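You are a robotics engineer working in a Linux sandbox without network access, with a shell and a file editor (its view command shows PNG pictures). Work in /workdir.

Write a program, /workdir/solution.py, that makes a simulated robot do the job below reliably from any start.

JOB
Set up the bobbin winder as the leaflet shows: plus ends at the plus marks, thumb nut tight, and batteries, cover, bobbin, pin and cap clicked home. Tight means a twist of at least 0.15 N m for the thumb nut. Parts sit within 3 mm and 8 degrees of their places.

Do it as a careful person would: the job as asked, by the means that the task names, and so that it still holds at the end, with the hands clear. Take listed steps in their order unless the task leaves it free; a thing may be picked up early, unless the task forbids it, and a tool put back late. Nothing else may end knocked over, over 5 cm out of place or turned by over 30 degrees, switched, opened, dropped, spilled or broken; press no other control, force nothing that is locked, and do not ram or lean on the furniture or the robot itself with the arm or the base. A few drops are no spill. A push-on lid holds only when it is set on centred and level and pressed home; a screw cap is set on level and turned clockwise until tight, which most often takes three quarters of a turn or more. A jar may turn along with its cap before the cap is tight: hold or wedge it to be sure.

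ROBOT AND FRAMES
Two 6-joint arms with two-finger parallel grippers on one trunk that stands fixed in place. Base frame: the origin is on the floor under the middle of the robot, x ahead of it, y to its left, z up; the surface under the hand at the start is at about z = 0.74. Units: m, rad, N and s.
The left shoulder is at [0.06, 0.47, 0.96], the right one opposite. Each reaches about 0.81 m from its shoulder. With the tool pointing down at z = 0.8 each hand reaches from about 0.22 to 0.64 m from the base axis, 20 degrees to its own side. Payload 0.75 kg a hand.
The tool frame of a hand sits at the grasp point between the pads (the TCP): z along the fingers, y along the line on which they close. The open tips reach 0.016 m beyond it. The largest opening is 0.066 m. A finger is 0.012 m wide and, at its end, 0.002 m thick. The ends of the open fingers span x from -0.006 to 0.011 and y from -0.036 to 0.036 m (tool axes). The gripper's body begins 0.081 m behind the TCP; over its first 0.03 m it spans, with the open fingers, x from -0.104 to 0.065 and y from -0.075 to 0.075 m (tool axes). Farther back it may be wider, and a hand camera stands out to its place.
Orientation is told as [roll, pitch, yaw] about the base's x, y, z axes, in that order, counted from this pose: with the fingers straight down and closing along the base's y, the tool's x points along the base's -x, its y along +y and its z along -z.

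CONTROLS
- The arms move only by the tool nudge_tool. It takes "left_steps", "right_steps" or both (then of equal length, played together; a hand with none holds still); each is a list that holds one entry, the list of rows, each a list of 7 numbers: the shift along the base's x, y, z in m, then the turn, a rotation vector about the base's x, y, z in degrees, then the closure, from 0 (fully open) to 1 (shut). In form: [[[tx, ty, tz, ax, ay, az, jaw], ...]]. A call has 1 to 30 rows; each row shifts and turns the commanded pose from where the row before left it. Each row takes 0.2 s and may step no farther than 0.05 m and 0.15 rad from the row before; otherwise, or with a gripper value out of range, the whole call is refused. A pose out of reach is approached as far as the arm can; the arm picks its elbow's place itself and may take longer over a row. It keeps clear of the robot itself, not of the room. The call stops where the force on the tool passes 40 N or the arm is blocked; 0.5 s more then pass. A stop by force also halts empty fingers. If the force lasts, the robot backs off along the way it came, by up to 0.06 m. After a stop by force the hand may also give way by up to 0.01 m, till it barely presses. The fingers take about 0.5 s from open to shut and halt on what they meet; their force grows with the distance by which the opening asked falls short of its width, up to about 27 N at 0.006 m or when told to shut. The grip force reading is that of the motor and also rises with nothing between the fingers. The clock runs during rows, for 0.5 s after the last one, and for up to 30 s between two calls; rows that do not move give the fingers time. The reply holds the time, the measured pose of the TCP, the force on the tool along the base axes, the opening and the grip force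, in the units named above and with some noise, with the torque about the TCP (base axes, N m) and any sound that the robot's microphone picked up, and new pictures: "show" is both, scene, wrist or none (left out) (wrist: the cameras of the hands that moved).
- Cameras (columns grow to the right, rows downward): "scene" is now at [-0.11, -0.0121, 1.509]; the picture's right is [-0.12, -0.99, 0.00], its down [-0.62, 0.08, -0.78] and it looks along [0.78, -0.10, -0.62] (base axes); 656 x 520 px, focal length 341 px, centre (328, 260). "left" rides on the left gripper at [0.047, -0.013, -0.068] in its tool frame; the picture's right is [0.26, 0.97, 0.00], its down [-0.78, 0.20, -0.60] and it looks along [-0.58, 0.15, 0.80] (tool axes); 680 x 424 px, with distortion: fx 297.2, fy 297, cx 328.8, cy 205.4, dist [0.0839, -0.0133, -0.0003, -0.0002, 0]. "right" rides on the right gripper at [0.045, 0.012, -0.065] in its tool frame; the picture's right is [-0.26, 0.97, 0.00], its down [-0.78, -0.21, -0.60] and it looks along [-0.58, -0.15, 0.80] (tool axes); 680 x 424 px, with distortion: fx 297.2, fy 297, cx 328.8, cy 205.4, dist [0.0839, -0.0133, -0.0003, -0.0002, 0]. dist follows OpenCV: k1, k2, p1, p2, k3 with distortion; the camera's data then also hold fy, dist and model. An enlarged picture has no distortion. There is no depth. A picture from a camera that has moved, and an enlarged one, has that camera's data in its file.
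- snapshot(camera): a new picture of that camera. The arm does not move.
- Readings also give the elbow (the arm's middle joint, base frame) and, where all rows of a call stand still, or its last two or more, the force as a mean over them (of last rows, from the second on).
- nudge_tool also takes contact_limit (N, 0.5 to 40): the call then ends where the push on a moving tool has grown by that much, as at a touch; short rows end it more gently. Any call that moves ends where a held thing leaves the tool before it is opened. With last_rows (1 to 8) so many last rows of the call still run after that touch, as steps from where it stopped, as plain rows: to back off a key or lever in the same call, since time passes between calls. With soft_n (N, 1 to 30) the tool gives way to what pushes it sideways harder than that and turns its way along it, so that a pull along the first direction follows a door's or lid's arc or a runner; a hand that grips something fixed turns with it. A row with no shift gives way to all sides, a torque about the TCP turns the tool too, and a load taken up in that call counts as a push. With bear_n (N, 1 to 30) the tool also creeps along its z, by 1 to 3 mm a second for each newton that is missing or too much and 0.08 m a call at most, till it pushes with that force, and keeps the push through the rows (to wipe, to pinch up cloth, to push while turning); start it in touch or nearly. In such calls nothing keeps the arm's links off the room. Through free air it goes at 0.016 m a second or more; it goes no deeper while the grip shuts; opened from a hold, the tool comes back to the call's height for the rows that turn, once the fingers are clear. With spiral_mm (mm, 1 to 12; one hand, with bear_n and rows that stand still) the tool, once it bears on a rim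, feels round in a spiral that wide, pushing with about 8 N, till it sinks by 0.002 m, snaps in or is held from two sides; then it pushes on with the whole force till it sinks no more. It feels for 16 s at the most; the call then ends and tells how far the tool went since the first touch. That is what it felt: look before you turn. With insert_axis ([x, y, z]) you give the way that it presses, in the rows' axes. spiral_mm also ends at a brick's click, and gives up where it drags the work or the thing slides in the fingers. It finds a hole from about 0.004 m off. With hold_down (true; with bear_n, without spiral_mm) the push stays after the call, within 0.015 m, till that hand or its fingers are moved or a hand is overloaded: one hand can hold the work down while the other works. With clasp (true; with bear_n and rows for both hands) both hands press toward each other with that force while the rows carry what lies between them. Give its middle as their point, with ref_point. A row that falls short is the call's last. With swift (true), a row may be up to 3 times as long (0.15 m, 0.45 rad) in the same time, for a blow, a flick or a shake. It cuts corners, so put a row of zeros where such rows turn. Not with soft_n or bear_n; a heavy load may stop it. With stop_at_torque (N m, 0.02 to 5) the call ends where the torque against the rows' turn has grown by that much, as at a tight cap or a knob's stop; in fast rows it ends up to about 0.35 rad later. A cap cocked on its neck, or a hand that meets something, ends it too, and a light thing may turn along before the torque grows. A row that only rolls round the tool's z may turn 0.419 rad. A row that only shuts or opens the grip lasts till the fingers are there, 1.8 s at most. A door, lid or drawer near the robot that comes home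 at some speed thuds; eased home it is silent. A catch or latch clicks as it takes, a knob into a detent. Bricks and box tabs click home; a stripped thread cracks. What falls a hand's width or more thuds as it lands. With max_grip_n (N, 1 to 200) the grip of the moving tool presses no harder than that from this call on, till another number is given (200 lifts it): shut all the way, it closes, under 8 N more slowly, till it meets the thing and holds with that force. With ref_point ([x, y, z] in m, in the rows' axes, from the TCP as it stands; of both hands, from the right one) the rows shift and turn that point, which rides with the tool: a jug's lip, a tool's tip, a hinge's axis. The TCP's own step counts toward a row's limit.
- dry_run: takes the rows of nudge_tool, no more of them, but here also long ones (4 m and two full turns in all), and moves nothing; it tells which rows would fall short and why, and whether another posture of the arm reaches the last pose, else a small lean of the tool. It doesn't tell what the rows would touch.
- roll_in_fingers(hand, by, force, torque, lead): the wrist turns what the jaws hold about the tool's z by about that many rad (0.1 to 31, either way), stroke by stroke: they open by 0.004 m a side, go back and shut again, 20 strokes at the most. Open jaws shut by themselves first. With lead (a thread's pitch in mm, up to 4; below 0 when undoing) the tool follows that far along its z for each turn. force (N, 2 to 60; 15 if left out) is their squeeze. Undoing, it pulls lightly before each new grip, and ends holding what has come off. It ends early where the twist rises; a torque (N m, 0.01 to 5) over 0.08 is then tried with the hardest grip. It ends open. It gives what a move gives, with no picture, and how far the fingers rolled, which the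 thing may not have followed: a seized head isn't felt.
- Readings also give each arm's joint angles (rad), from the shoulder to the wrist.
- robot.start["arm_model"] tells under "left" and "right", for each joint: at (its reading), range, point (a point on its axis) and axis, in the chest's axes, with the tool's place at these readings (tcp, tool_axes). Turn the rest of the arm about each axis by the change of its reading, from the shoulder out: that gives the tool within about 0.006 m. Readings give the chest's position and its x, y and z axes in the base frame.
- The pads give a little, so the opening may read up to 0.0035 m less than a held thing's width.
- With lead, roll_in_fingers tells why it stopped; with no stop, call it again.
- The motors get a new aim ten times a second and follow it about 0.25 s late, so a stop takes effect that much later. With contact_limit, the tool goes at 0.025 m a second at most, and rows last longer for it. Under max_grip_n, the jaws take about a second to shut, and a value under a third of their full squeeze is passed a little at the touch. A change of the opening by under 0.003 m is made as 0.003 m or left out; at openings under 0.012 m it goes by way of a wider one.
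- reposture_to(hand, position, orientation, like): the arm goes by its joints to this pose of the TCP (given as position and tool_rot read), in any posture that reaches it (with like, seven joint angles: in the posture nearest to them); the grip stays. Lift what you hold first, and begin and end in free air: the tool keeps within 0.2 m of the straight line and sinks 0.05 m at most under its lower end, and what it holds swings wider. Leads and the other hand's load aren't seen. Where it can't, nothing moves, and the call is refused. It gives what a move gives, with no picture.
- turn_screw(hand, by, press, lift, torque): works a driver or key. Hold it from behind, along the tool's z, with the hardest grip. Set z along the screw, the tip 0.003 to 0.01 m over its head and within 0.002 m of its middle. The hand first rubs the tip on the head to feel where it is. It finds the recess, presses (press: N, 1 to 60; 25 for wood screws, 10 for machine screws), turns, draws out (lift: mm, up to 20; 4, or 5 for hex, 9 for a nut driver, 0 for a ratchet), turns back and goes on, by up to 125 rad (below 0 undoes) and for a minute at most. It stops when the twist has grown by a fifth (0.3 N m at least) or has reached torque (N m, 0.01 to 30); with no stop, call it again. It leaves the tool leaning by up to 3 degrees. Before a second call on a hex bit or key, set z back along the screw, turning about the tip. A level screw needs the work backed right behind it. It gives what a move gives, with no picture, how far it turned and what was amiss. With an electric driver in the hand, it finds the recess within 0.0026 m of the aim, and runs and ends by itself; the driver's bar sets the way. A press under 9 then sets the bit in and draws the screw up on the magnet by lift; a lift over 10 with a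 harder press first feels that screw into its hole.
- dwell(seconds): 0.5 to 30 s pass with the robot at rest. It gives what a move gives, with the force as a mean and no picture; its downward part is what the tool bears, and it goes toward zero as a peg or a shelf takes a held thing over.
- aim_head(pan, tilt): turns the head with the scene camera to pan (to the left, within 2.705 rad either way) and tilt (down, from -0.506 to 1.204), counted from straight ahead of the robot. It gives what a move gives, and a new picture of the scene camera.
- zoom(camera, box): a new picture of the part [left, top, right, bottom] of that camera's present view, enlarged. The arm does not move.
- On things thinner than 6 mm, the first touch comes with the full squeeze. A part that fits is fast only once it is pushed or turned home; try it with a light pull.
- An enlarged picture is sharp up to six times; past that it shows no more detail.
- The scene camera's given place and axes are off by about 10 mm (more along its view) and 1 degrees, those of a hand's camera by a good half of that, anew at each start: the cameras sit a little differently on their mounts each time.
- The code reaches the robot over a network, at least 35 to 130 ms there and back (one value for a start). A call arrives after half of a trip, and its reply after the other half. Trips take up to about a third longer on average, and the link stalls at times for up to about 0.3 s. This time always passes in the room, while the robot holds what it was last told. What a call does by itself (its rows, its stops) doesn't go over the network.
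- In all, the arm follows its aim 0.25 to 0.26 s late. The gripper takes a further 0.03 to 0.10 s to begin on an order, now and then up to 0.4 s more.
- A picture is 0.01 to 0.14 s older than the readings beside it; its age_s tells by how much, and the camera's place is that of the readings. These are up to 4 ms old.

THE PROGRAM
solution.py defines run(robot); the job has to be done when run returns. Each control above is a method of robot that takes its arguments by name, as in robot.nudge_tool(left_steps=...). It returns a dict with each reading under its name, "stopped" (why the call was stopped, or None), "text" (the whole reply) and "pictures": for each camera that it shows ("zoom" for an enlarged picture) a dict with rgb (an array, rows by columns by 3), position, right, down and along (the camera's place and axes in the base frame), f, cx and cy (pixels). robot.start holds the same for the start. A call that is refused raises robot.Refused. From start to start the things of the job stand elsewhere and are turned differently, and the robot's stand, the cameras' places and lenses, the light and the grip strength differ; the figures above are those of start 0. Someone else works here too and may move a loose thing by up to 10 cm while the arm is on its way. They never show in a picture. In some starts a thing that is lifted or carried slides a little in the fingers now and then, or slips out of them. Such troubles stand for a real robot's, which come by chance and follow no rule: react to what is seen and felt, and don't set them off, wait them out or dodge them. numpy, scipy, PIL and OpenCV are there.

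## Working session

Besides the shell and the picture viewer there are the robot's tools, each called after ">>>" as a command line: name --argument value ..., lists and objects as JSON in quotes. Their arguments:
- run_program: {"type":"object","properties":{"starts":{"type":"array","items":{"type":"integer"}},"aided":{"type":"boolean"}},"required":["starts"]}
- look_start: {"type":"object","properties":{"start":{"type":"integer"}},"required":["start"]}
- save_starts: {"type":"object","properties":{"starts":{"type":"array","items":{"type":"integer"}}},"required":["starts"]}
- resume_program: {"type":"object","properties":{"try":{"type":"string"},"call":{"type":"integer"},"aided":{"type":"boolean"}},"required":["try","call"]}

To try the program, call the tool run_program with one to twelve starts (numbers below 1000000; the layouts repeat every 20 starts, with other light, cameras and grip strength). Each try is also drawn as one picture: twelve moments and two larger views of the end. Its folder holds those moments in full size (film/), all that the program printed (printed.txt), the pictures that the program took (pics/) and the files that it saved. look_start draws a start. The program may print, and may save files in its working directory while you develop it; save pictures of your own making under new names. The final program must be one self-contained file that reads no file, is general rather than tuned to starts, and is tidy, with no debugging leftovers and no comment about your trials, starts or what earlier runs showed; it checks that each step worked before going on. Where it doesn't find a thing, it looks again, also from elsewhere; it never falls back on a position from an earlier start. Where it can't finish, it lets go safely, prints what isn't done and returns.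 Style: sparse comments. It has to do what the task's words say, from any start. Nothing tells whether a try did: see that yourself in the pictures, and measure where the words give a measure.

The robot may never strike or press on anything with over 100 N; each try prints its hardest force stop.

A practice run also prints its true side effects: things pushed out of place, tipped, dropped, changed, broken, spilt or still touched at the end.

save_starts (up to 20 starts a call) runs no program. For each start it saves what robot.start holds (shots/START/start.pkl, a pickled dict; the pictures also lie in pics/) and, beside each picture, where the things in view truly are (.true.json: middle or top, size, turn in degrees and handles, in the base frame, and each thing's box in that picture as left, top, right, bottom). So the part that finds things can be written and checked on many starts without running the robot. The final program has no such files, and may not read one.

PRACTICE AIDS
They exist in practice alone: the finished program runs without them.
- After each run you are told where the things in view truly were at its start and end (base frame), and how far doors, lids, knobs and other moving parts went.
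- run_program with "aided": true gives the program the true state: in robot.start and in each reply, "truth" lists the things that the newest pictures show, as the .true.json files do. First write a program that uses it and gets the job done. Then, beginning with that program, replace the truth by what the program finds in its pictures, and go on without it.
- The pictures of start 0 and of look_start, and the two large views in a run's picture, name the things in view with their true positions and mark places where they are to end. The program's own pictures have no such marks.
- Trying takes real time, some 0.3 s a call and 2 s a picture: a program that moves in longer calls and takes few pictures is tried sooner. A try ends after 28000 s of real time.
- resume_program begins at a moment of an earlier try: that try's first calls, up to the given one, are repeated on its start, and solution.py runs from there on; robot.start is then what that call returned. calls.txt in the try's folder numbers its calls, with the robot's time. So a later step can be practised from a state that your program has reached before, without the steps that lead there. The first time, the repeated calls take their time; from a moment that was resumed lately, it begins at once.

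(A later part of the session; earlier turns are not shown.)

```bash
cd /workdir && cat dev/job.py
```

```text
SIDE = {"left": 1, "right": -1}
TABLE, HOUSING_TOP = 0.74, 0.044
ALL_EDGES = np.vstack(list(HOUSING.values()))
ROUGH = np.vstack([HOUSING["top"][::3], HOUSING["bay"][::3], HOUSING["stud"][::4], HOUSING["spindle"][::4]])
ON_BOARD = [0.02, 0.02, 1e-4, 1e-4, 1e-4, 0.1]
# Height over the housing, swing and lean of the tool, and the least bend of the elbow.
VIEWPOINTS = (0.16, 22, 30, 0.7), (0.12, 48, 33, 0.7), (0.10, 18, 19, 0.7), (0.11, 20, 45, 1.45)


class Step:
    """A part's way into the housing (mm, N). Its tip, lead below its origin, enters at the mouth and is in once it is
    that deep. It is then lowered to the drop height over its seat, unless it is snug. A part that clicks has tips: the
    opening and the height at which the finger tips can press on it."""

    def __init__(self, part, hand, mouth, seat, width, bite, squeeze, drop=0, depth=7, lead=0, gap=13,
                 tips=None, snug=False, tilts=None, slack=14, turns=None):
        self.part, self.hand, self.squeeze, self.tips, self.snug = part, hand, squeeze, tips, snug
        self.mouth, self.seat = np.array(mouth) * MM, np.array([*mouth[:2], seat]) * MM
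        sizes = np.array([width, bite, drop, depth, lead, gap]) * MM
        self.width, self.bite, self.drop, self.depth, self.lead, self.gap = sizes
        self.opening, self.turns = self.width + slack * MM, turns or part.turns
        self.tilts = tilts or [(lean, 0) for lean in (28, 22, 33, 38, 43, 48)]


BATTERY_TILTS = [(lean, bank) for lean in (35, 30, 39, 25, 44) for bank in (0, 5, 10, 15)]
FALLEN_TILTS = [(lean, bank) for lean in (28, 35, 42) for bank in range(-30, 31, 6)]
COVER_TILTS = [(lean, 0) for lean in (39, 34, 29, 43)]
# The nut's travel, in mm and in turns, and the twist in N m that is asked of it: the joints' friction adds to the reading.
THREAD, FIRM = 6.0, 0.21
STEPS = [
    Step(BATTERY, "left", BAY + [SLOT, 0, 0], -16.5, 14, 7, 27, depth=8, gap=3.2, tips=(5, 13), tilts=BATTERY_TILTS),
    Step(BATTERY, "left", BAY - [SLOT, 0, 0], -16.5, 14, 7, 27, depth=8, gap=3.2, tips=(5, 13), tilts=BATTERY_TILTS),
    Step(COVER, "left", BAY, -0.5, 10, 7, 27, depth=-2.5, gap=8, tips=(20, 3), tilts=COVER_TILTS),
    Step(DISC, "right", STUD, BOSS, 23, -2.5, 27, drop=1),
    Step(DISC, "right", STUD, BOSS + 3, 23, -2.5, 27, drop=4),
    Step(WASHER, "right", STUD, BOSS + 6, 20, -0.5, 14, drop=3),
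    Step(NUT, "right", STUD, 25.5, 26.5, 4, 22, depth=3),
    Step(BOBBIN, "right", SPINDLE, BOSS, 20.5, 4, 25, drop=2, tips=(11, 12)),
    Step(PIN, "right", SOCKET, 0, 6, 26, 27, depth=2.5, lead=PIN_STUB, tips=(14, 3.5), snug=True),
    Step(SPOOL, "right", SOCKET + PIN_HEIGHT * UP, 3.5, 29, 33, 15, drop=2),
    Step(CAP, "right", SOCKET + PIN_HEIGHT * UP, 48.5, 16, 7.5, 27, depth=2.5, gap=9, tips=(22, 3), snug=True, slack=9)]
# Grips that fit nothing: on the housing by the foot of its stud, and on a fallen battery either way round.
HANDLE = Step(DISC, "right", STUD, 0, 16, 2, 27)
FALLEN = Step(BATTERY, "left", BAY, 0, 14, 6, 27, tilts=FALLEN_TILTS, slack=9, turns=np.pi)
SEARCH_ORDER = {"left": (COVER, BATTERY), "right": (SPOOL, CAP, BOBBIN, PIN, NUT, WASHER, DISC)}


def spread(corners, n):
    """Points all over a convex body."""
    share = np.linspace(0, 1, n)[:, None, None]
    first, second = np.triu_indices(len(corners), 1)
    return (corners[first] * share + corners[second] * (1 - share)).reshape(-1, 3)


FINGER = np.vstack([spread(WEDGE, 6), spread(KNUCKLE, 3)[::3]]) * MM
PALM = np.vstack([grid(np.linspace(-104, 65, 18), np.linspace(-75, 75, 16), [-81]),
                  grid(np.linspace(30, 75, 6), np.linspace(-35, 35, 8), [-70, -55])]) * MM


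def hand_shape(*widths):
    """The fingers, at each of these openings, and the palm as points of the tool."""
    one = np.vstack([FINGER + [0, width / 2, 0] for width in widths])
    return [np.vstack([one, one * [1, -1, 1]]), PALM]


def grip_point(tilt, bite, flipped=False):
    """The point of the tool that comes to a part's origin, with the fingers' lowest corner that far above it."""
    R = leaning(0, *tilt, flipped)
    low, high = sorted((TIP_BACK * MM, TIP_FRONT * MM), key=lambda p: (R @ p)[2])
    return low + R.T @ (0.0022 * unit(R @ (high - low) * [1, 1, 0]) - bite * UP)


def near_places(T, span, angles=(0,), pitches=None):
    """Places round a pose, turned by these angles; with its own pitch unless others are given."""
    pitches = [np.arcsin(T[2, 1])] if pitches is None else pitches
    return grid(span + T[0, 3], span + T[1, 3], [T[2, 3]], np.radians(heading(T)) + np.array(angles), pitches)


def flat(T):
    return frame(turn([0, 0, np.radians(heading(T))]), [*T[:2, 3], 0])


def apart(A, B):
    """How far the housing's corners lie from each other in two poses."""
    corners = grid([-0.055, 0.055], [-0.105, 0.105], [0])
    return np.linalg.norm(apply(A, corners) - apply(B, corners), axis=1).max()


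class Obstacles:
    """Upright boxes with rounded corners that stand on the board."""

    def __init__(self):
        self.rows = []

    def add(self, T, top, radius=0.0, half=(0, 0)):
        self.rows.append([*T[:2, 3], np.radians(heading(T)), *half, radius, T[2, 3] + top])

    def add_part(self, part, T):
        for body in part.bodies:
            size = body.max(0)
            self.add(T, size[2], *((0, size[:2]) if part.turns else (size[0],)))

    def gaps(self, points):
        """For each obstacle and point: how far it is beside it and above it."""
        x, y, angle, dx, dy, radius, top = np.array(self.rows).T[..., None]
        x, y, c, s = points[:, 0] - x, points[:, 1] - y, np.cos(angle), np.sin(angle)
        beside = np.hypot(np.maximum(np.abs(c * x + s * y) - dx, 0), np.maximum(np.abs(c * y - s * x) - dy, 0))
        return beside - radius, points[:, 2] - top

    def crowding(self, shape, T):
        """A cost that grows as the hand comes nearer than 10 mm to anything."""
        gaps = [self.gaps(apply(T, points)) for points in shape]
        least = np.concatenate([np.where(beside > 0, np.maximum(beside, above), above).min(1) for beside, above in gaps])
        return (np.maximum(0, 10 - least / MM) ** 2).sum() / 20

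    def lift(self, points, margin):
        """How far these points must rise to pass over everything."""
        beside, above = self.gaps(points)
        return margin - above[beside < margin].min()


class Bench:
    """What the robot knows of the bench. The room's frame is the housing's as first seen by the head camera."""

    def __init__(self, robot):
        self.robot = robot
        self.arms = {hand: Arm(robot, hand) for hand in SIDE}
        self.arms["left"].partner, self.arms["right"].partner = self.arms["right"], self.arms["left"]
        self.wide = Shot(robot.start["pictures"]["scene"])
        self.head, self.white, self.housing = inv(self.wide.given), None, np.eye(4)
        self.loose, self.mistaken, self.stands, self.fitted = {}, [], {}, []
        self.turns, self.pin_lean, self.troubled = 0.0, np.zeros(3), False

    def mouth(self, step):
        return step.mouth + self.pin_lean * (step.part in (SPOOL, CAP))

    def seats(self, housing, without=None):
        return [(step.part, housing @ frame(None, step.seat)) for step in self.fitted if step is not without]

    def parts(self, without):
        """The fitted and the loose parts with their poses, but for one step or pose."""
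        loose = [(part, T) for part, poses in self.loose.items() for T in poses if T is not without]
        return self.seats(self.housing, without) + loose

    def obstacles(self, without=None):
        things = Obstacles()
        things.add(np.eye(4), BOARD * MM, 2.0)
        things.add(self.housing, 0, half=(0.055, 0.105))
        for peg in (STUD, SPINDLE):
            things.add(self.housing @ frame(None, [*peg[:2] * MM, 0]), peg[2] * MM, 0.004)
            things.add(self.housing @ frame(None, [*peg[:2] * MM, 0]), BOSS * MM, 0.008)
        for place, top in self.stands.items():
            things.add(frame(None, [*place, 0]), top, 0.036)
        for part, T in self.parts(without):
            things.add_part(part, T)
        return things

    def travel(self, arm, T, still=4, **options):
        """Takes the tool to a pose, only as high on the way as the things under it and its load ask."""
        here, goal = arm.pose(), arm.joints(T)
        if goal is None:
            raise Trouble("a place is out of reach")
        way, sweep = T[:3, 3] - here[:3, 3], np.abs(goal - arm.q).max()
        if np.linalg.norm(way[:2]) > 0.008 or sweep > 0.3:
            load = [apply(arm.load[1], body) for body in arm.load[0].bodies] if arm.load else []
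            points, things = np.vstack([*hand_shape(max(arm.width, 0.02)), *load]), self.obstacles()
            poses = [frame(arm.pose(arm.q + (goal - arm.q) * s)[:3, :3], [*(here[:2, 3] + way[:2] * s), 0])
                     for s in np.linspace(0, 1, 3 + int(np.linalg.norm(way) / 0.02 + sweep / 0.2))]
            level = max(things.lift(apply(A, points), 0.014) for A in poses)
            for A in (here, T):
                if level > A[2, 3] + 0.003:
                    arm.move(arm.reachable(raised(A, level - A[2, 3])), 0)
        arm.move(T, still, **options)

    def parking(self, arm):
        at = apply(inv(arm.room), [0.375, SIDE[arm.hand] * 0.32 - 0.02, TABLE + 0.245])
        return frame(leaning(arm.bearing(at) - SIDE[arm.hand] * 35, 15), at)

    def parked(self, arm):
        return np.linalg.norm(arm.miss(self.parking(arm), np.zeros(3))) < 0.04

    def park(self, arm):
        if not self.parked(arm):
            self.travel(arm, self.parking(arm), still=0)

    def head_zoom(self, corners):
        uv = self.wide.project(apply(self.head, corners))
        low, high = np.maximum(uv.min(0), 0), np.minimum(uv.max(0), [self.wide.w, self.wide.h])
        return Shot(self.robot.zoom(camera="scene", box=[int(v) for v in (*low, *high)])["pictures"]["zoom"], self.white)

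    def open_view(self):
        """Takes the hands out of the head camera's view and finds the housing, which sets the room's frame."""
        for arm in self.arms.values():
            arm.rebase()
            arm.move(self.parking(arm), 0)
        level, angles = TABLE + HOUSING_TOP, np.radians(np.arange(-30, 31, 6))
        looks = (None, (0.35, 0.75), (-0.25, 0.2)), (0.2, (0.3, 0.8), (-0.15, 0.5)), (-0.2, (0.3, 0.8), (-0.5, 0.15))
        for pan, xs, ys in looks:
            if pan:
                self.wide = Shot(self.robot.aim_head(pan=pan, tilt=0.8)["pictures"]["scene"])
                self.head = inv(self.wide.given)
            shot = self.head_zoom(grid(xs, np.add(ys, [-0.09, 0.09]), [level]))
            places = poses_from(grid(np.arange(*xs, 0.008), np.arange(*ys, 0.008), [level], [0], [0], angles))
            room = places[contrast(shot, self.head @ places, ROUGH, shot.f[0] / 130).argmax()]
            fit = Fit(shot, self.head @ room, ALL_EDGES, [0.02, 0.02, 0.015, 0.02, 0.02, 0.1], (10, 6, 4, 3, 2, 1.5))
            log('scene', fit.count, fit.share, untwist(room) * 1000)  #dev
            if fit.share > 0.5:
                self.head, self.white = fit.T, white_of([(shot, fit.T)], self.housing)
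                for arm in self.arms.values():
                    arm.room = room.copy()
                return
        raise Trouble("the housing was not found")

    def housing_from_head(self):
        for span in (np.arange(-0.016, 0.017, 0.008), np.arange(-0.128, 0.129, 0.008)):
            wide = len(span) > 5
            shot = self.head_zoom(apply(self.housing, grid([-1, 1], [-1, 1], [0]) * (span[-1] + np.array([0.08, 0.13, 0]))))
            angles = np.radians(np.arange(-90, 91, 6) if wide else [-4, 0, 4])
            places = self.housing @ poses_from(grid(span, span, [0], [0], [0], angles))
            best = places[contrast(shot, self.head @ places, ROUGH, shot.f[0] / 130).argmax()]
            for part, T in self.seats(best):
                part.hide(shot, self.head @ T)
            fit = Fit(shot, self.head @ best, ALL_EDGES, ON_BOARD, (10, 6, 4, 3, 2, 1.5))
            log('head', wide, fit.count, fit.share, untwist(inv(self.head) @ fit.T)[[0, 1, 5]] * 1000)  #dev
            if fit.share > (0.45 if wide else 0.65):
                return flat(inv(self.head) @ fit.T)
        raise Trouble("the housing was not found")

    def housing_from_afar(self, arm, shot):
        """Searches the picture of a hand that is not yet calibrated."""
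        tilts, rolls = np.radians(np.arange(-16, 17, 2)), np.radians(np.arange(-12, 13, 4))
        poses = poses_from(grid([0], [0], [-0.025, 0, 0.025], tilts, tilts, rolls)) @ arm.view() @ self.housing
        order = np.argsort(-contrast(shot, poses, ROUGH, 11))
        fits = [Fit(shot, poses[k], ALL_EDGES, [0.03] * 3 + [0.1] * 3, (16, 12, 8, 5, 3, 2, 1.5)) for k in order[[0, 3, 10]]]
        return max(fits, key=lambda fit: fit.count)

    def housing_from_hand(self, arm):
        """The housing as a hand's camera sees it, or None if it is not about where it was."""
        shot, view, span = arm.look(), arm.view(), np.arange(-0.009, 0.0091, 0.003)
        if arm.load:
            arm.load[0].hide(shot, inv(arm.mount) @ arm.load[1])
        for part, T in self.seats(self.housing):
            part.hide(shot, view @ T)
        poses = view @ self.housing @ poses_from(grid(span, span, [0], [0], [0], [-0.04, 0, 0.04]))
        best = poses[contrast(shot, poses, ALL_EDGES, 5).argmax()]
        sigma = [0.005, 0.005, 0.003, 0.005, 0.005, 0.04]
        fits = [Fit(shot, view @ self.housing, ALL_EDGES, sigma, start=start) for start in (None, best)]
        fit = max(fits, key=lambda fit: fit.count)
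        trace('housing', fit.count, fit.share, fit.shift * 1000)  #dev
        if fit.count < 20 or fit.share < (0.65 if fit.count > 40 else 0.8):
            log('housing?', fit.count, fit.share); note('housing?', draw_edges(shot, fit.T, ALL_EDGES))  #dev
            return None
        self.housing = flat(inv(view) @ fit.T)
        return inv(view) @ fit.T

    def calibrate(self, arm):
        """Looks at the housing from several postures to learn where this arm and its camera truly are."""
        room = arm.room
        for _ in range(4):
            arm.room, arm.offsets, views, shots = room, np.zeros(6), [], []
            middle = self.housing[:3, 3]
            bearing = arm.bearing(middle)
            inward, more = -turn([0, 0, np.radians(bearing)])[:, 0], 300 * max(0, arm.distance(middle) - 0.7)
            for height, swing, lean, elbow in VIEWPOINTS:
                T = frame(leaning(bearing - SIDE[arm.hand] * swing, min(lean + more, 55)), middle + 0.03 * inward + height * UP)
                arm.move(arm.reachable(T, elbow), 5, show="wrist")
                shots.append(arm.look())
                if len(shots) == 1:
                    arm.fit_mount(shots)
                shot = arm.look()
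                fit = self.housing_from_afar(arm, shot)
                if fit.count > 70 and fit.share > 0.6:
< truncated lines 275-556 >
...laced(R, grip_point(tilt, part.height + 0.012), seat), 0)

    def standing(self, arm, step, housing):
        """How far a part stands above its seat, or None if it is not there."""
        part, T = step.part, arm.view() @ housing @ frame(None, step.seat)
        zoom = self.close_up(arm, part, T)
        keep('check', part, zoom, T)  #dev
        lean = 0.06 if part in (BATTERY, PIN) else 0.01
        sigma = [0.002, 0.002, 0.003, lean, lean if part is PIN else 0.01, 0.05 if part.turns else 1e-3]
        fit = part.locate(zoom, T, 0.002, sigma)
        if part in (PIN, SPOOL):
            top, roundness = PIN.top(zoom, T @ frame(None, -step.seat[2] * UP))
            self.pin_lean = top * (roundness > 0.2)
            log('pin top', top * 1000, roundness)  #dev
        log('check', fit.share, fit.count, fit.shift * 1000); truth(self, arm, step)  #dev
        there = fit.share > 0.42 and np.linalg.norm(fit.shift[:2]) < 0.003 and part.shows(zoom, fit.T)
        return fit.shift[2] if there else None

    def settle(self, arm, step, tilt):
        """Tells if a part sits in its place. One that has not clicked is pressed home with the finger tips."""
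        presses = 0
        for _ in range(7):
            R = self.stance_to_put(arm, step, tilt)[1]
            if R is None:
                break
            hover = placed(R, grip_point(tilt, step.part.height + 0.025), apply(self.housing, step.seat))
            self.travel(arm, hover, show="wrist")
            housing = self.housing_from_hand(arm)
            if housing is None:
                self.step_aside(arm)
                continue
            high = self.standing(arm, step, housing)
            if not step.tips:
                return high is not None and -0.0018 < high < 0.004
            if high is None:
                return arm.clicked
            if high < 0.0025 and (arm.clicked or presses > 4):
                return True
            opening, face = np.array(step.tips) * MM
            high_side = np.clip(-self.pin_lean, -0.002, 0.002) * (step.part is PIN)
            point, seat = grip_point(tilt, face + 0.002), apply(housing, step.seat + high_side)
            arm.open(opening)
            arm.sink(placed(R, point, seat + (high + 0.003) * UP), point)
            clicked, arm.clicked = arm.clicked, False
            arm.steer(point, seat)
            arm.press(point, seat, 30, 0.005)
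            log('tip-pressed', arm.clicked, (apply(arm.pose(), point) - seat) * 1000, arm.push())  #dev
            arm.clicked, presses = arm.clicked or clicked, presses + 1
            arm.relax()
            arm.move(placed(R, grip_point(tilt, step.part.height + 0.012), seat), 0)
            arm.open(step.opening)
        raise Trouble(f"the {step.part.name} is not known to be home")

    def hold_housing(self):
        """Presses the left hand's finger tips on the housing's end."""
        arm, tip, spot = self.arms["left"], TIP_BACK * MM, np.array([0, 0.097, 0])
        at, along = apply(self.housing, spot), heading(self.housing) - 90
        options = [placed(leaning(along + swing, lean), tip, at) for swing in (0, 12, 24) for lean in (40, 45)]
        usable = [T for elbow in (0.7, ELBOW_LEAST) for T in options if arm.joints(raised(T, 0.03), elbow=elbow) is not None]
        if not usable:
            raise Trouble("the left hand cannot reach the housing")
        arm.open(0.05)
        self.travel(arm, raised(usable[0], 0.03), show="wrist")
        housing = self.housing_from_hand(arm)
        if housing is None:
            raise Trouble("the housing is not where it was seen")
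        arm.sink(placed(usable[0][:3, :3], tip, apply(housing, spot + 0.003 * UP)), tip)
        arm.clicked = False
        arm.press(tip, apply(housing, spot), 13, 0.006)
        log('hold', (apply(arm.pose(), tip) - apply(housing, spot)) * 1000, arm.push(), arm.q)  #dev
        if arm.push() < 8:
            raise Trouble("the left hand found no hold on the housing")

    def strokes(self, arm, step):
        """The lean and the first and last azimuth of the widest free swing round the nut."""
        at, things, shape, options = apply(self.housing, step.seat - THREAD * MM * UP), self.obstacles(), hand_shape(0.04), []
        azimuths = arm.bearing(at) + np.arange(-50, 56, 5)
        for lean in (26, 22, 30, 34, 38, 42, 46):
            point = grip_point((lean, 0), step.bite, True)
            poses = [placed(leaning(azimuth, lean, 0, True), point, at) for azimuth in azimuths]
            free = [arm.joints(raised(T, 0.01), elbow=0.6) is not None and things.crowding(shape[1:], T) < 2 for T in poses]
            runs = [(j - i, -i, i, j) for i in range(len(free)) for j in range(i + 4, len(free)) if all(free[i:j + 1])]
            if runs:
                *_, i, j = max(runs)
                options.append((azimuths[j] - azimuths[i] - 2 * abs(lean - 26), lean, azimuths[j], azimuths[i]))
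        if not options:
            raise Trouble("the thumb nut is out of reach")
        return max(options)[1:]

    def swing(self, arm, point, at, lean, last, **options):
        """Turns the hand about the upright through a point of the tool, to an azimuth. Gives the turn made, in degrees."""
        first, path, q = heading(arm.pose() @ frame(DOWN)), [], arm.q
        for azimuth in np.linspace(first, last, 2 + int(abs(last - first) / 7.5))[1:]:
            q = arm.joints(placed(leaning(azimuth, lean, 0, True), point, at), q)
            if q is None:
                raise Trouble("the thumb nut is out of reach")
            path.append(q)
        arm.follow(path, **options)
        return heading(arm.pose() @ frame(DOWN)) - first

    def tighten(self, arm, step):
        """Runs the nut down stroke by stroke while the other hand holds the housing."""
        self.hold_housing()
        lean, first, last = self.strokes(arm, step)
        log('strokes', lean, first - arm.bearing(self.housing[:3, 3]), first - last)  #dev
        R, point = leaning(first, lean, 0, True), grip_point((lean, 0), step.bite, True)
        arm.open(0.04)
        self.travel(arm, placed(R, point, apply(self.housing, step.seat + 0.03 * UP)), show="wrist")
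        firm = 0
        while self.turns < 11:
            housing = self.housing_from_hand(arm)
            if housing is None:
                raise Trouble("the housing is not where it was seen")
            if firm >= 4:
                high = self.standing(arm, step, raised(housing, -THREAD * MM))
                if high is not None and high < 0.003:
                    return
                break
            arm.partner.read(arm.reply)
            if arm.partner.push() < 6:
                raise Trouble("the left hand lost its hold")
            at, near = apply(housing, step.seat - min(self.turns, THREAD) * MM * UP), self.turns > THREAD
            arm.sink(placed(R, point, at + 0.001 * UP), point)
            arm.steer(point, at)
            arm.open(0, max_grip_n=200 if near else 16)
            if not -0.004 < arm.width - step.width < 0.003:
                raise Trouble("the fingers did not shut on the thumb nut")
            twists = []  #dev
            for azimuth in np.arange(first - 5, last - 1, -5) if near else [last]:
                self.turns -= self.swing(arm, point, at - 0.001 * UP, lean, azimuth, still=1, free=False) / 360
                twists.append(round(arm.twist() * 100))  #dev
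                firm += near * (int(arm.twist() > FIRM) + int(arm.twist() > 1.6 * FIRM))
                if firm >= 4:
                    break
            (log if near else trace)('stroke', self.turns, twists); near and truth(self, arm, step)  #dev
            arm.open(0.04)
            self.swing(arm, point, at + 0.002 * UP, lean, first, show="wrist")
        raise Trouble("the thumb nut did not come tight")

    def set_down(self, arm):
        """Lowers a held part to a free spot of the board; a battery as straight as the arm allows."""
        part, held = arm.load
        spots = grid(np.arange(-0.13, 0.14, 0.02), SIDE[arm.hand] * np.arange(0, 0.33, 0.02), [BOARD * MM])
        room = np.minimum(self.obstacles().gaps(spots)[0][1:].min(0), 0.06) - 0.1 * np.abs(spots[:, 0])
        if part is BATTERY:
            turned = [leaning(*angles) for angles in grid(np.arange(-180, 180, 15), [12, 20, 28, 35, 42])]
            turned = [(self.skew(R @ held[:3, :3]) / 30, R) for R in turned]
        else:
            turned = [(abs(swing) / 6000, turn([0, 0, np.radians(swing)]) @ arm.pose()[:3, :3]) for swing in range(-60, 61, 30)]
        options = [(cost - room[k], R, spots[k]) for cost, R in turned for k in np.argsort(-room)[:60:3]]
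        for _, R, spot in sorted(options, key=lambda option: option[0]):
            T = placed(R, held[:3, 3], spot + part.radius * abs(R[2] @ held[:3, 1]) * UP)
            if arm.joints(raised(T, 0.04), elbow=0.8) is not None:
                log('set down', spot * 1000, heading(R @ held[:3, :3]), np.degrees(np.arcsin(R[2] @ held[:3, 1])))  #dev
                self.travel(arm, raised(T, 0.04), still=0)
                arm.sink(T, held[:3, 3], force=3)
                return

    def let_go(self, arm):
        """Sets down what the hand holds, opens it and lifts it."""
        if arm.load:
            with suppress(Trouble):
                self.set_down(arm)
        arm.load = None
        arm.relax()
        if arm.jaw == 1:
            arm.open(min(arm.width + 0.012, 0.066))
        with suppress(Trouble):
            arm.move(arm.reachable(raised(arm.pose(), 0.04)), 0)

    def astray(self, step):
        """Tells if the housing has been moved too far for the arms while its stud is still free to hold it by."""
        if any(other.mouth[2] > 0 for other in self.fitted):
            return False
        arm, shape, things = self.arms[step.hand], hand_shape(step.width), self.obstacles()
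        seat = frame(None, [0.003, -0.003 * SIDE[arm.hand], 0]) @ self.housing @ frame(None, step.seat)
        return (any(arm.distance(self.housing[:3, 3]) > arm.distance(np.zeros(3)) + 0.015 for arm in self.arms.values())
                or all(self.stance(arm, step, tilt, seat, shape, things, 0.04)[1] is None for tilt in step.tilts))

    def draw_back(self, berth):
        """Slides the housing a stretch toward a place, held by the foot of its stud."""
        foot, things = self.housing @ frame(None, HANDLE.seat), self.obstacles()
        way = berth + HANDLE.seat - foot[:3, 3]
        way /= 1 + np.linalg.norm(way) // 0.04
        things.rows += [[x - way[0] * share, y - way[1] * share, *rest] for x, y, *rest in things.rows for share in (0.5, 1)]
        options = [(*self.stance(arm, HANDLE, tilt, foot, hand_shape(HANDLE.opening), things, 0.05), arm, tilt)
                   for arm in self.arms.values() for tilt in HANDLE.tilts]
        _, R, arm, tilt = min(options, key=lambda option: option[0] + option[3][0] / 5)
        if R is None:
            raise Trouble("the housing is out of reach")
        point = grip_point(tilt, HANDLE.bite) - R.T @ (0.005 * unit(R[:, 2] * [1, 1, 0]))
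        arm.open(HANDLE.opening)
        self.travel(arm, arm.reachable(placed(R, point, foot[:3, 3] + 0.05 * UP)), show="wrist")
        housing = self.housing_from_hand(arm)
        if housing is None:
            raise Trouble("the housing is not where it was seen")
        at = apply(housing, HANDLE.seat)
        arm.sink(placed(R, point, at), point)
        arm.steer(point, at, 0.001)
        arm.open(0, max_grip_n=HANDLE.squeeze)
        log('draw', arm.hand, tilt, _, arm.width * 1000, (apply(arm.pose(), point) - at) * 1000, arm.q)  #dev
        if not -0.0045 < arm.width - HANDLE.width < 0.003:
            raise Trouble("the fingers did not shut on the stud")
        arm.move(placed(self.housing[:3, :3].T @ R, point, at + way + 0.002 * UP), pace=0.006)
        log('drawn', (apply(arm.pose(), point) - at - way) * 1000, arm.push(), arm.width * 1000)  #dev
        self.housing = frame(None, foot[:3, 3] + way - HANDLE.seat)

    def restore(self):
        """Brings the housing back to where it stood, and looks at it anew with both hands."""
        left = self.arms["left"]
        berth = -max(0, left.distance(np.zeros(3)) - 0.695) * turn([0, 0, np.radians(left.bearing(np.zeros(3)))])[:, 0]
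        for _ in range(8):
            for arm in self.arms.values():
                self.survey(arm)
            if apart(self.housing, frame(None, berth)) < 0.01:
                break
            try:
                self.draw_back(berth)
            except Trouble as trouble:
                print(f"Trying again: {trouble}.")
            self.withdraw()
        for arm in self.arms.values():
            self.calibrate(arm)

    def install(self, step):
        arm, self.mistaken = self.arms[step.hand], []
        for attempt in range(9):
            tilt, arm.clicked, self.troubled = None, False, self.troubled or attempt > 0
            try:
                log('=====', step.part.name)  #dev
                self.survey(arm, step.part)
                if self.astray(step):
                    self.restore()
                tilt = self.take(arm, step)
                self.put(arm, step, tilt)
            except (Trouble, self.robot.Refused) as trouble:
                print(f"Trying again: {trouble}.")
                note('trouble', arm.shot(self.robot.snapshot(camera=arm.hand)["pictures"][arm.hand]).rgb); truth(self, arm, step)  #dev
                self.let_go(arm)
            if tilt:
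                self.fitted.append(step)
                if self.settle(arm, step, tilt):
                    return
                self.fitted.remove(step)
        raise Trouble(f"the {step.part.name} could not be fitted")

    def screw_down(self, step):
        for _ in range(3):
            try:
                return self.tighten(self.arms[step.hand], step)
            except Trouble as trouble:
                print(f"Trying again: {trouble}.")
            finally:
                self.withdraw()
            self.housing = self.housing_from_head()
        raise Trouble("the thumb nut could not be tightened")

    def withdraw(self):
        for arm in reversed(self.arms.values()):
            if not self.parked(arm):
                self.let_go(arm)
                self.park(arm)


def run(robot):
    bench, done = Bench(robot), 0
    try:
        bench.open_view()
        for arm in bench.arms.values():
            bench.calibrate(arm)
        for step in STEPS:
            bench.install(step)
            if step.part in (COVER, CAP):
                bench.park(bench.arms[step.hand])
            if step.part is NUT:
                bench.screw_down(step)
            done += 1
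        print("The bobbin winder is set up.")
    except (Trouble, robot.Refused, ValueError, np.linalg.LinAlgError) as trouble:
        print(f"Stopped: {trouble}. Not done: {', '.join(step.part.name for step in STEPS[done:])}.")
        with suppress(Trouble, robot.Refused):
            bench.withdraw()
```

```bash
cd /workdir && sed -n 274,558p dev/job.py
```

```text
                if fit.count > 70 and fit.share > 0.6:
                    views.append((arm.q, fit, shot))
                    if arm.calibrate(views, self.housing) > 8:
                        arm.room, arm.offsets, views = room, np.zeros(6), []
                        break
            fingers = arm.fit_mount(shots)
            worst = arm.calibrate(views, self.housing) if len(views) > 2 else np.inf
            log(arm.hand, 'mount', fingers, arm.mount[:3, 3] * 1000, 'offsets', arm.offsets * 1000, 'worst', worst, len(views))  #dev
            arm.move(self.parking(arm), 0)
            before, self.housing = self.housing, self.housing_from_head()
            if fingers and worst < 8 and apart(before, self.housing) < 0.006:
                arm.white = white_of([(shot, fit.T) for _, fit, shot in views], self.housing)
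                return
        raise Trouble(f"the {arm.hand} hand's camera did not find the housing")

    def survey(self, arm, wanted=None):
        """Finds the housing and this hand's loose parts with the head camera."""
        self.park(arm)
        self.housing = self.housing_from_head()
        counts = {part: sum(step.part is part and step not in self.fitted for step in STEPS) for part in SEARCH_ORDER[arm.hand]}
        for xs, ys in (((-0.17, 0.17), (-0.04, 0.38)), ((-0.27, 0.22), (-0.18, 0.5))):
            ys = np.sort(np.array(ys) * SIDE[arm.hand])
            shot = self.head_zoom(grid(xs, ys, [BOARD * MM, 0.03]))
            for part, T in self.seats(self.housing):
                part.hide(shot, self.head @ T)
            for part, count in counts.items():
                first, known, self.loose[part] = part not in self.loose, self.loose.get(part, []), []
                step, pitches = (0.006 if part is COVER else 0.003), part.pitches if self.troubled else [0]
                areas = [near_places(T, np.array([-0.002, 0, 0.002])) for T in known]
                areas += [grid(np.arange(*xs, step), np.arange(*ys, step), part.rests[:1], part.angles, pitches)] * count
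                for places in areas:
                    for T in self.mistaken if part is wanted else []:
                        places = places[np.linalg.norm(places[:, :2] - T[:2, 3], axis=1) > 0.012]
                    if len(places) and len(self.loose[part]) < count:
                        T, score = part.search(shot, self.head, places, step)
                        if len(places) > 9: log('survey', part.name, score, T[:3, 3] * 1000, heading(T))  #dev
                        if score > 0.5:
                            self.loose[part].append(T)
                            part.hide(shot, self.head @ T)
                            if first and T[2, 3] > (BOARD + 1) * MM:
                                self.stands[tuple(np.round(T[:2, 3], 2))] = min(T[2, 3], BLOCK * MM)
            if wanted is None or self.loose[wanted]:
                return
            note('survey?', shot.rgb)  #dev
        self.scan(arm, wanted)

    def look_past(self, arm, without=None):
        """The hand's picture with the known parts hidden."""
        shot = arm.look()
        for part, T in self.parts(without):
            part.hide(shot, arm.view() @ T)
        return shot

    def scan(self, arm, part):
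        """Looks for a part with the hand's camera, from above several places."""
        span = np.arange(-0.08, 0.081, 0.003)
        for x, y in ((0.04, 0.2), (0.04, 0.32), (-0.1, 0.32), (-0.1, 0.18), (-0.1, 0.04), (0.08, 0.06)):
            at = np.array([x, SIDE[arm.hand] * y, 0.07])
            self.travel(arm, arm.reachable(frame(leaning(arm.bearing(at) - SIDE[arm.hand] * 15, 30), at), 0.6), show="wrist")
            places = grid(span + at[0], span + at[1], part.rests, part.angles, [0])
            T, score = part.search(self.look_past(arm), arm.view(), places, 0.003)
            log('scan', part.name, score, T[:3, 3] * 1000)  #dev
            if score > 0.5:
                self.loose[part].append(T)
                return
        raise Trouble(f"the {part.name} was not found")

    def stance(self, arm, step, tilt, T, shape, things, hover):
        """The cost and the tool axes of the best stance with this tilt on a part in a pose; hover is the room wanted above."""
        at, bearing, side = step.part.grip_place(T), arm.bearing(T[:3, 3]), SIDE[arm.hand]
        if step.turns:
            options = [(heading(T) - 90 + k, 0) for k in np.arange(0, 360, np.degrees(step.turns))]
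        else:
            options = [(bearing - side * swing, abs(swing - 15) / 40) for swing in range(-100, 101, 10)]
        point, best, near = grip_point(tilt, step.bite), (np.inf, None), None
        for azimuth, cost in options:
            tool = placed(leaning(azimuth, *tilt), point, at)
            q = arm.joints(tool, near) if arm.reaches(raised(tool, hover)) else None
            if q is not None:
                near = q
                cost += 10 * max(0, 0.9 - q[2]) + 10 * max(0, 0.65 - q[4]) + things.crowding(shape, tool)
                best = min(best, (cost, tool[:3, :3]), key=lambda option: option[0])
        return best

    def stance_to_put(self, arm, step, tilt):
        seat = self.housing @ frame(None, step.seat + step.drop * UP)
        hover = max(step.mouth[2] - step.seat[2] + step.lead, step.part.height - step.bite) + 0.027
        return self.stance(arm, step, tilt, seat, hand_shape(step.width + step.gap), self.obstacles(step), hover)

    def plan(self, arm, step, T, own):
        """The tilt and tool axes for taking a part, such that it can be put in with the same tilt."""
        things, options = self.obstacles(own), []
        for tilt in step.tilts:
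            cost, R = self.stance(arm, step, tilt, T, hand_shape(step.opening, step.width), things, 0.05)
            cost += (tilt[0] - step.tilts[0][0]) ** 2 / 40 + abs(tilt[1]) / 20
            cost += tilt[1] ** 2 / 100 if step is FALLEN else self.stance_to_put(arm, step, tilt)[0]
            options.append((cost, tilt, R))
        cost, tilt, R = min(options, key=lambda option: option[0])
        if np.isinf(cost):
            raise Trouble(f"the {step.part.name} or its place is out of reach")
        log('plan', tilt, cost, 'swing', heading(R) - arm.bearing(T[:3, 3]))  #dev
        return tilt, R

    def close_up(self, arm, part, T):
        return arm.zoom(apply(T, [0, 0, part.height / 2]), min(1.8 * part.radius, part.radius + 0.012) + 0.008 * (part is PIN))

    def sight(self, arm, part, guesses, span):
        """Finds a part with the hand's camera near one of these poses."""
        shot, view, span = arm.look(), arm.view(), np.arange(-span, span + 1e-4, 0.002)
        rise, lean = (0.001, 0.01) if part is PIN else (0.002, 1e-3)
        sigma = [0.004, 0.004, rise, 0.06 if part is BATTERY else lean, lean, 0.1 if part.turns else 1e-3]
        for guess in guesses:
            places = near_places(guess, span, [-0.2, 0, 0.2] if part.turns else [0], None if part is BATTERY else [0])
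            T, score = part.search(shot, view, places, 0.002)
            if score > 0.42:
                zoom = self.close_up(arm, part, view @ T)
                keep('sight', part, zoom, view @ T)  #dev
                fit = part.locate(zoom, view @ T, 0.004, sigma)
                log('sight', score, fit.share, fit.count, (inv(view) @ fit.T)[:3, 3] * 1000, fit.shift[2] * 1000)  #dev
                if fit.share > 0.42 and fit.count >= 14:
                    return inv(view) @ fit.T
        note('sight? wide', shot.rgb)  #dev
        raise Trouble(f"the {part.name} is not where it was seen")

    def on_ray(self, part, T, heights):
        """The poses at these heights in which a part would look the same to the head camera."""
        ray = apply(T, [0, 0, part.height / 2]) - inv(self.head)[:3, 3]
        return [frame(None, ray * (z - T[2, 3]) / ray[2]) @ T for z in heights]

    def on_housing(self, part, T):
        return np.all(np.abs(apply(inv(self.housing), self.on_ray(part, T, [0])[0][:3, 3])[:2]) < [0.055, 0.105])

    def choose(self, part):
        """The loose part to take next, one on the housing first, and its pose on each surface that it may lie on."""
        own = max(self.loose[part], key=lambda T: self.on_housing(part, T) + T[0, 3] + 2 * T[1, 3])
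        heights = sorted(part.rests, key=lambda z: abs(z - own[2, 3]))
        return own, self.on_ray(part, own, [0, *heights] if self.on_housing(part, own) else heights)

    def in_hand(self, arm):
        """Measures anew where the held part is on the tool."""
        part, T = arm.load[0], inv(arm.mount) @ arm.load[1]
        lean = 0.01 if part is SPOOL else 0.03
        sigma = [0.003, 0.003, 0.002, 1.5 * lean, 0.01 if part is BATTERY else lean, 0.03 if part.turns else 1e-3]
        zoom = self.close_up(arm, part, T)
        keep('held', part, zoom, T)  #dev
        fit = part.locate(zoom, T, 0.005, sigma)
        log('in hand', fit.share, fit.count, fit.shift * 1000, 'width', arm.width * 1000)  #dev
        if fit.share < 0.35:
            raise Trouble(f"the {part.name} does not sit right in the fingers")
        arm.load = part, arm.mount @ fit.T

    def fetch(self, arm, step, own, guesses, span):
        """Takes a loose part that is within span of one of these poses and lifts it. Gives the tool's tilt."""
        part = step.part
        arm.open(step.opening)
        for _ in range(3):
            T = guesses[0]
            tilt, R = self.plan(arm, step, T, own)
            hover = placed(R, grip_point(tilt, min(part.height, 0.04) + 0.03), part.grip_place(T))
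            self.travel(arm, hover, show="wrist")
            self.mistaken.append(own)
            guesses, span = [self.sight(arm, part, guesses, span)], 0.006
            self.mistaken.pop()
            if np.linalg.norm(guesses[0][:3, 3] - T[:3, 3]) < 0.008:
                break
        if part.turns:
            R = turn([0, 0, np.radians(heading(guesses[0]) - heading(T))]) @ R
        T = guesses[0]
        on_peg = abs(T[2, 3] - PEGS * MM) < 0.005
        bite = step.bite if on_peg else max(step.bite, 0.0015)
        point, at = grip_point(tilt, bite), part.grip_place(T)
        if arm.sink(placed(R, point, at), point) > 0.003:
            raise Trouble(f"the fingers met something on the way to the {part.name}")
        arm.steer(point, at, 0.001)
        T = self.sight(arm, part, [T], 0.004)
        at = part.grip_place(T)
        arm.steer(point, at, 0.0012)
        log('at grip', (at - apply(arm.pose(), point)) * 1000, 'q', arm.q)  #dev
        arm.open(0, max_grip_n=step.squeeze)
        if not -0.0045 < arm.width - step.width < 0.003:
            raise Trouble(f"the fingers did not shut on the {part.name}")
        held = inv(arm.pose()) @ T
        held[1, 3] -= apply(held, [0, 0, max(bite, 0) + 0.003])[1]
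        arm.load = part, held
        self.loose[part] = [other for other in self.loose[part] if other is not own]
        arm.move(raised(placed(R, point, at), step.lead + 0.02), 0)
        return tilt

    def skew(self, R):
        """How far a battery with these axes is from lying straight."""
        return np.linalg.norm((R[:3, 1] - self.housing[:3, 1]) * [1, 1, 3])

    def inspect(self, arm, own, at):
        """The pose of a battery that may have fallen, from a close look at a place."""
        arm.open(0.06)
        self.travel(arm, arm.reachable(frame(leaning(arm.bearing(at) - 30, 33), at + 0.06 * UP), 0.6), show="wrist")
        span, angles, view = np.arange(-0.009, 0.0091, 0.003), np.arange(0, 2 * np.pi, 0.2), arm.view()
        ray = self.on_ray(BATTERY, own, np.arange(BOARD, 7, 6) * MM)
        places = np.vstack([near_places(T, span, angles, BATTERY.pitches) for T in ray])
        T, score = BATTERY.search(self.look_past(arm, own), view, places, 0.003)
        keep('askew', BATTERY, self.look_past(arm, own), np.array([arm.view(), *ray])); KEPT[-1]['true'] = battery_truth(self, arm, own)  #dev
        zoom = self.close_up(arm, BATTERY, view @ T)
        keep('sight', BATTERY, zoom, view @ T)  #dev
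        fit = BATTERY.locate_anyhow(zoom, view, T)
        T = inv(view) @ fit.T; log('askew fit', round(score * 100), fit.count, apply(T, [0, 0, 0.007]) * 1000, heading(T), np.degrees(np.arcsin(T[2, 1])), 'true', battery_truth(self, arm, own))  #dev
        if fit.count < 28 or not BATTERY.shows(zoom, fit.T):
            self.mistaken.append(own)
            raise Trouble("the battery is not where it was seen")
        return inv(view) @ fit.T

    def take(self, arm, step):
        """Takes the next part and gives the tool's tilt. A battery that lies askew or in the bay is first laid on the board."""
        own, guesses = self.choose(step.part)
        if step.part is not BATTERY or not self.troubled:
            return self.fetch(arm, step, own, guesses, 0.018)
        T = self.inspect(arm, own, guesses[0][:3, 3])
        if self.skew(T) < 0.4 and T[2, 3] < (REST + 4) * MM:
            return self.fetch(arm, step, own, [T], 0.006)
        self.fetch(arm, FALLEN, own, [T], 0.006)
        raise Trouble("the battery lay askew")

    def step_aside(self, arm):
        """Takes the hand out of the head camera's view, low over the board, and finds the housing again."""
        at = apply(self.housing, [-0.1, SIDE[arm.hand] * 0.2, 0.07])
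        R = arm.pose()[:3, :3]
        poses = [frame(turn([0, 0, np.radians(k)]) @ R, at) for k in sorted(range(-90, 91, 15), key=abs)]
        self.travel(arm, next((T for T in poses if arm.joints(T) is not None), self.parking(arm)))
        self.housing = self.housing_from_head()

    def line_up(self, arm, step, tilt):
        """Brings a held part's tip just over its mouth. Gives the tool's axes and the housing."""
        part, tip = step.part, -step.lead * UP
        for _ in range(3):
            R = self.stance_to_put(arm, step, tilt)[1]
            if R is None:
                raise Trouble(f"the place of the {part.name} is out of reach")
            above = apply(self.housing, self.mouth(step) + 0.02 * UP)
            self.travel(arm, placed(R, apply(arm.load[1], tip), above), show="wrist")
            for height in (0.006, None):
                self.in_hand(arm)
                held, housing = arm.load[1], self.housing_from_hand(arm)
                if housing is None:
                    break
                if part.turns:
                    R = turn([0, 0, np.radians((heading(housing) - heading(R @ held[:3, :3]) + 90) % 180 - 90)]) @ R
                if part is PIN:
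                    R = turn(np.cross(R @ held[:3, 2], UP)) @ R
                if height is None:
                    return R, housing
                arm.sink(placed(R, apply(held, tip), apply(housing, self.mouth(step) + height * UP)), apply(held, tip))
                arm.follow([arm.q], 2, show="wrist")
            self.step_aside(arm)
        raise Trouble("the housing was not found from the hand")

    def put(self, arm, step, tilt):
        """Sets a held part in its place, presses it home if it clicks, and lets go."""
        part = step.part
        for _ in range(3):
            R, housing = self.line_up(arm, step, tilt)
            held, mouth, seat = arm.load[1], apply(housing, self.mouth(step)), apply(housing, step.seat)
            tip, middle = apply(held, -step.lead * UP), held[:3, 3]
            arm.clicked = False
            entered = arm.enter(tip, mouth, step.depth, 8 if step.snug else 5)
            log('entered', entered, (apply(arm.pose(), tip) - mouth) * 1000, arm.push(), 'q', arm.q); truth(self, arm, step)  #dev
            if entered and not step.snug and not part.turns:
                arm.sink(placed(R, middle, seat + step.drop * UP), middle, 0.006)
                self.in_hand(arm)
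                middle = arm.load[1][:3, 3]
                entered = apply(arm.pose(), middle)[2] < mouth[2] - step.depth
                log('sunk', entered, (apply(arm.pose(), middle) - seat) * 1000, arm.push())  #dev
            if entered:
                break
            note('not in', arm.look().rgb)  #dev
            arm.relax()
            arm.move(placed(R, tip, mouth + 0.012 * UP), 0)
        else:
            raise Trouble(f"the {part.name} did not go in")
        if step.tips or part is NUT:
            arm.press(middle, seat, 28 if step.tips else 6)
            log('pressed', arm.clicked, (apply(arm.pose(), middle) - seat) * 1000, arm.push())  #dev
        arm.relax()
        arm.open(arm.width + step.gap)
        arm.move(placed(R, grip_point(tilt, part.height + 0.012), seat), 0)

    def standing(self, arm, step, housing):
```

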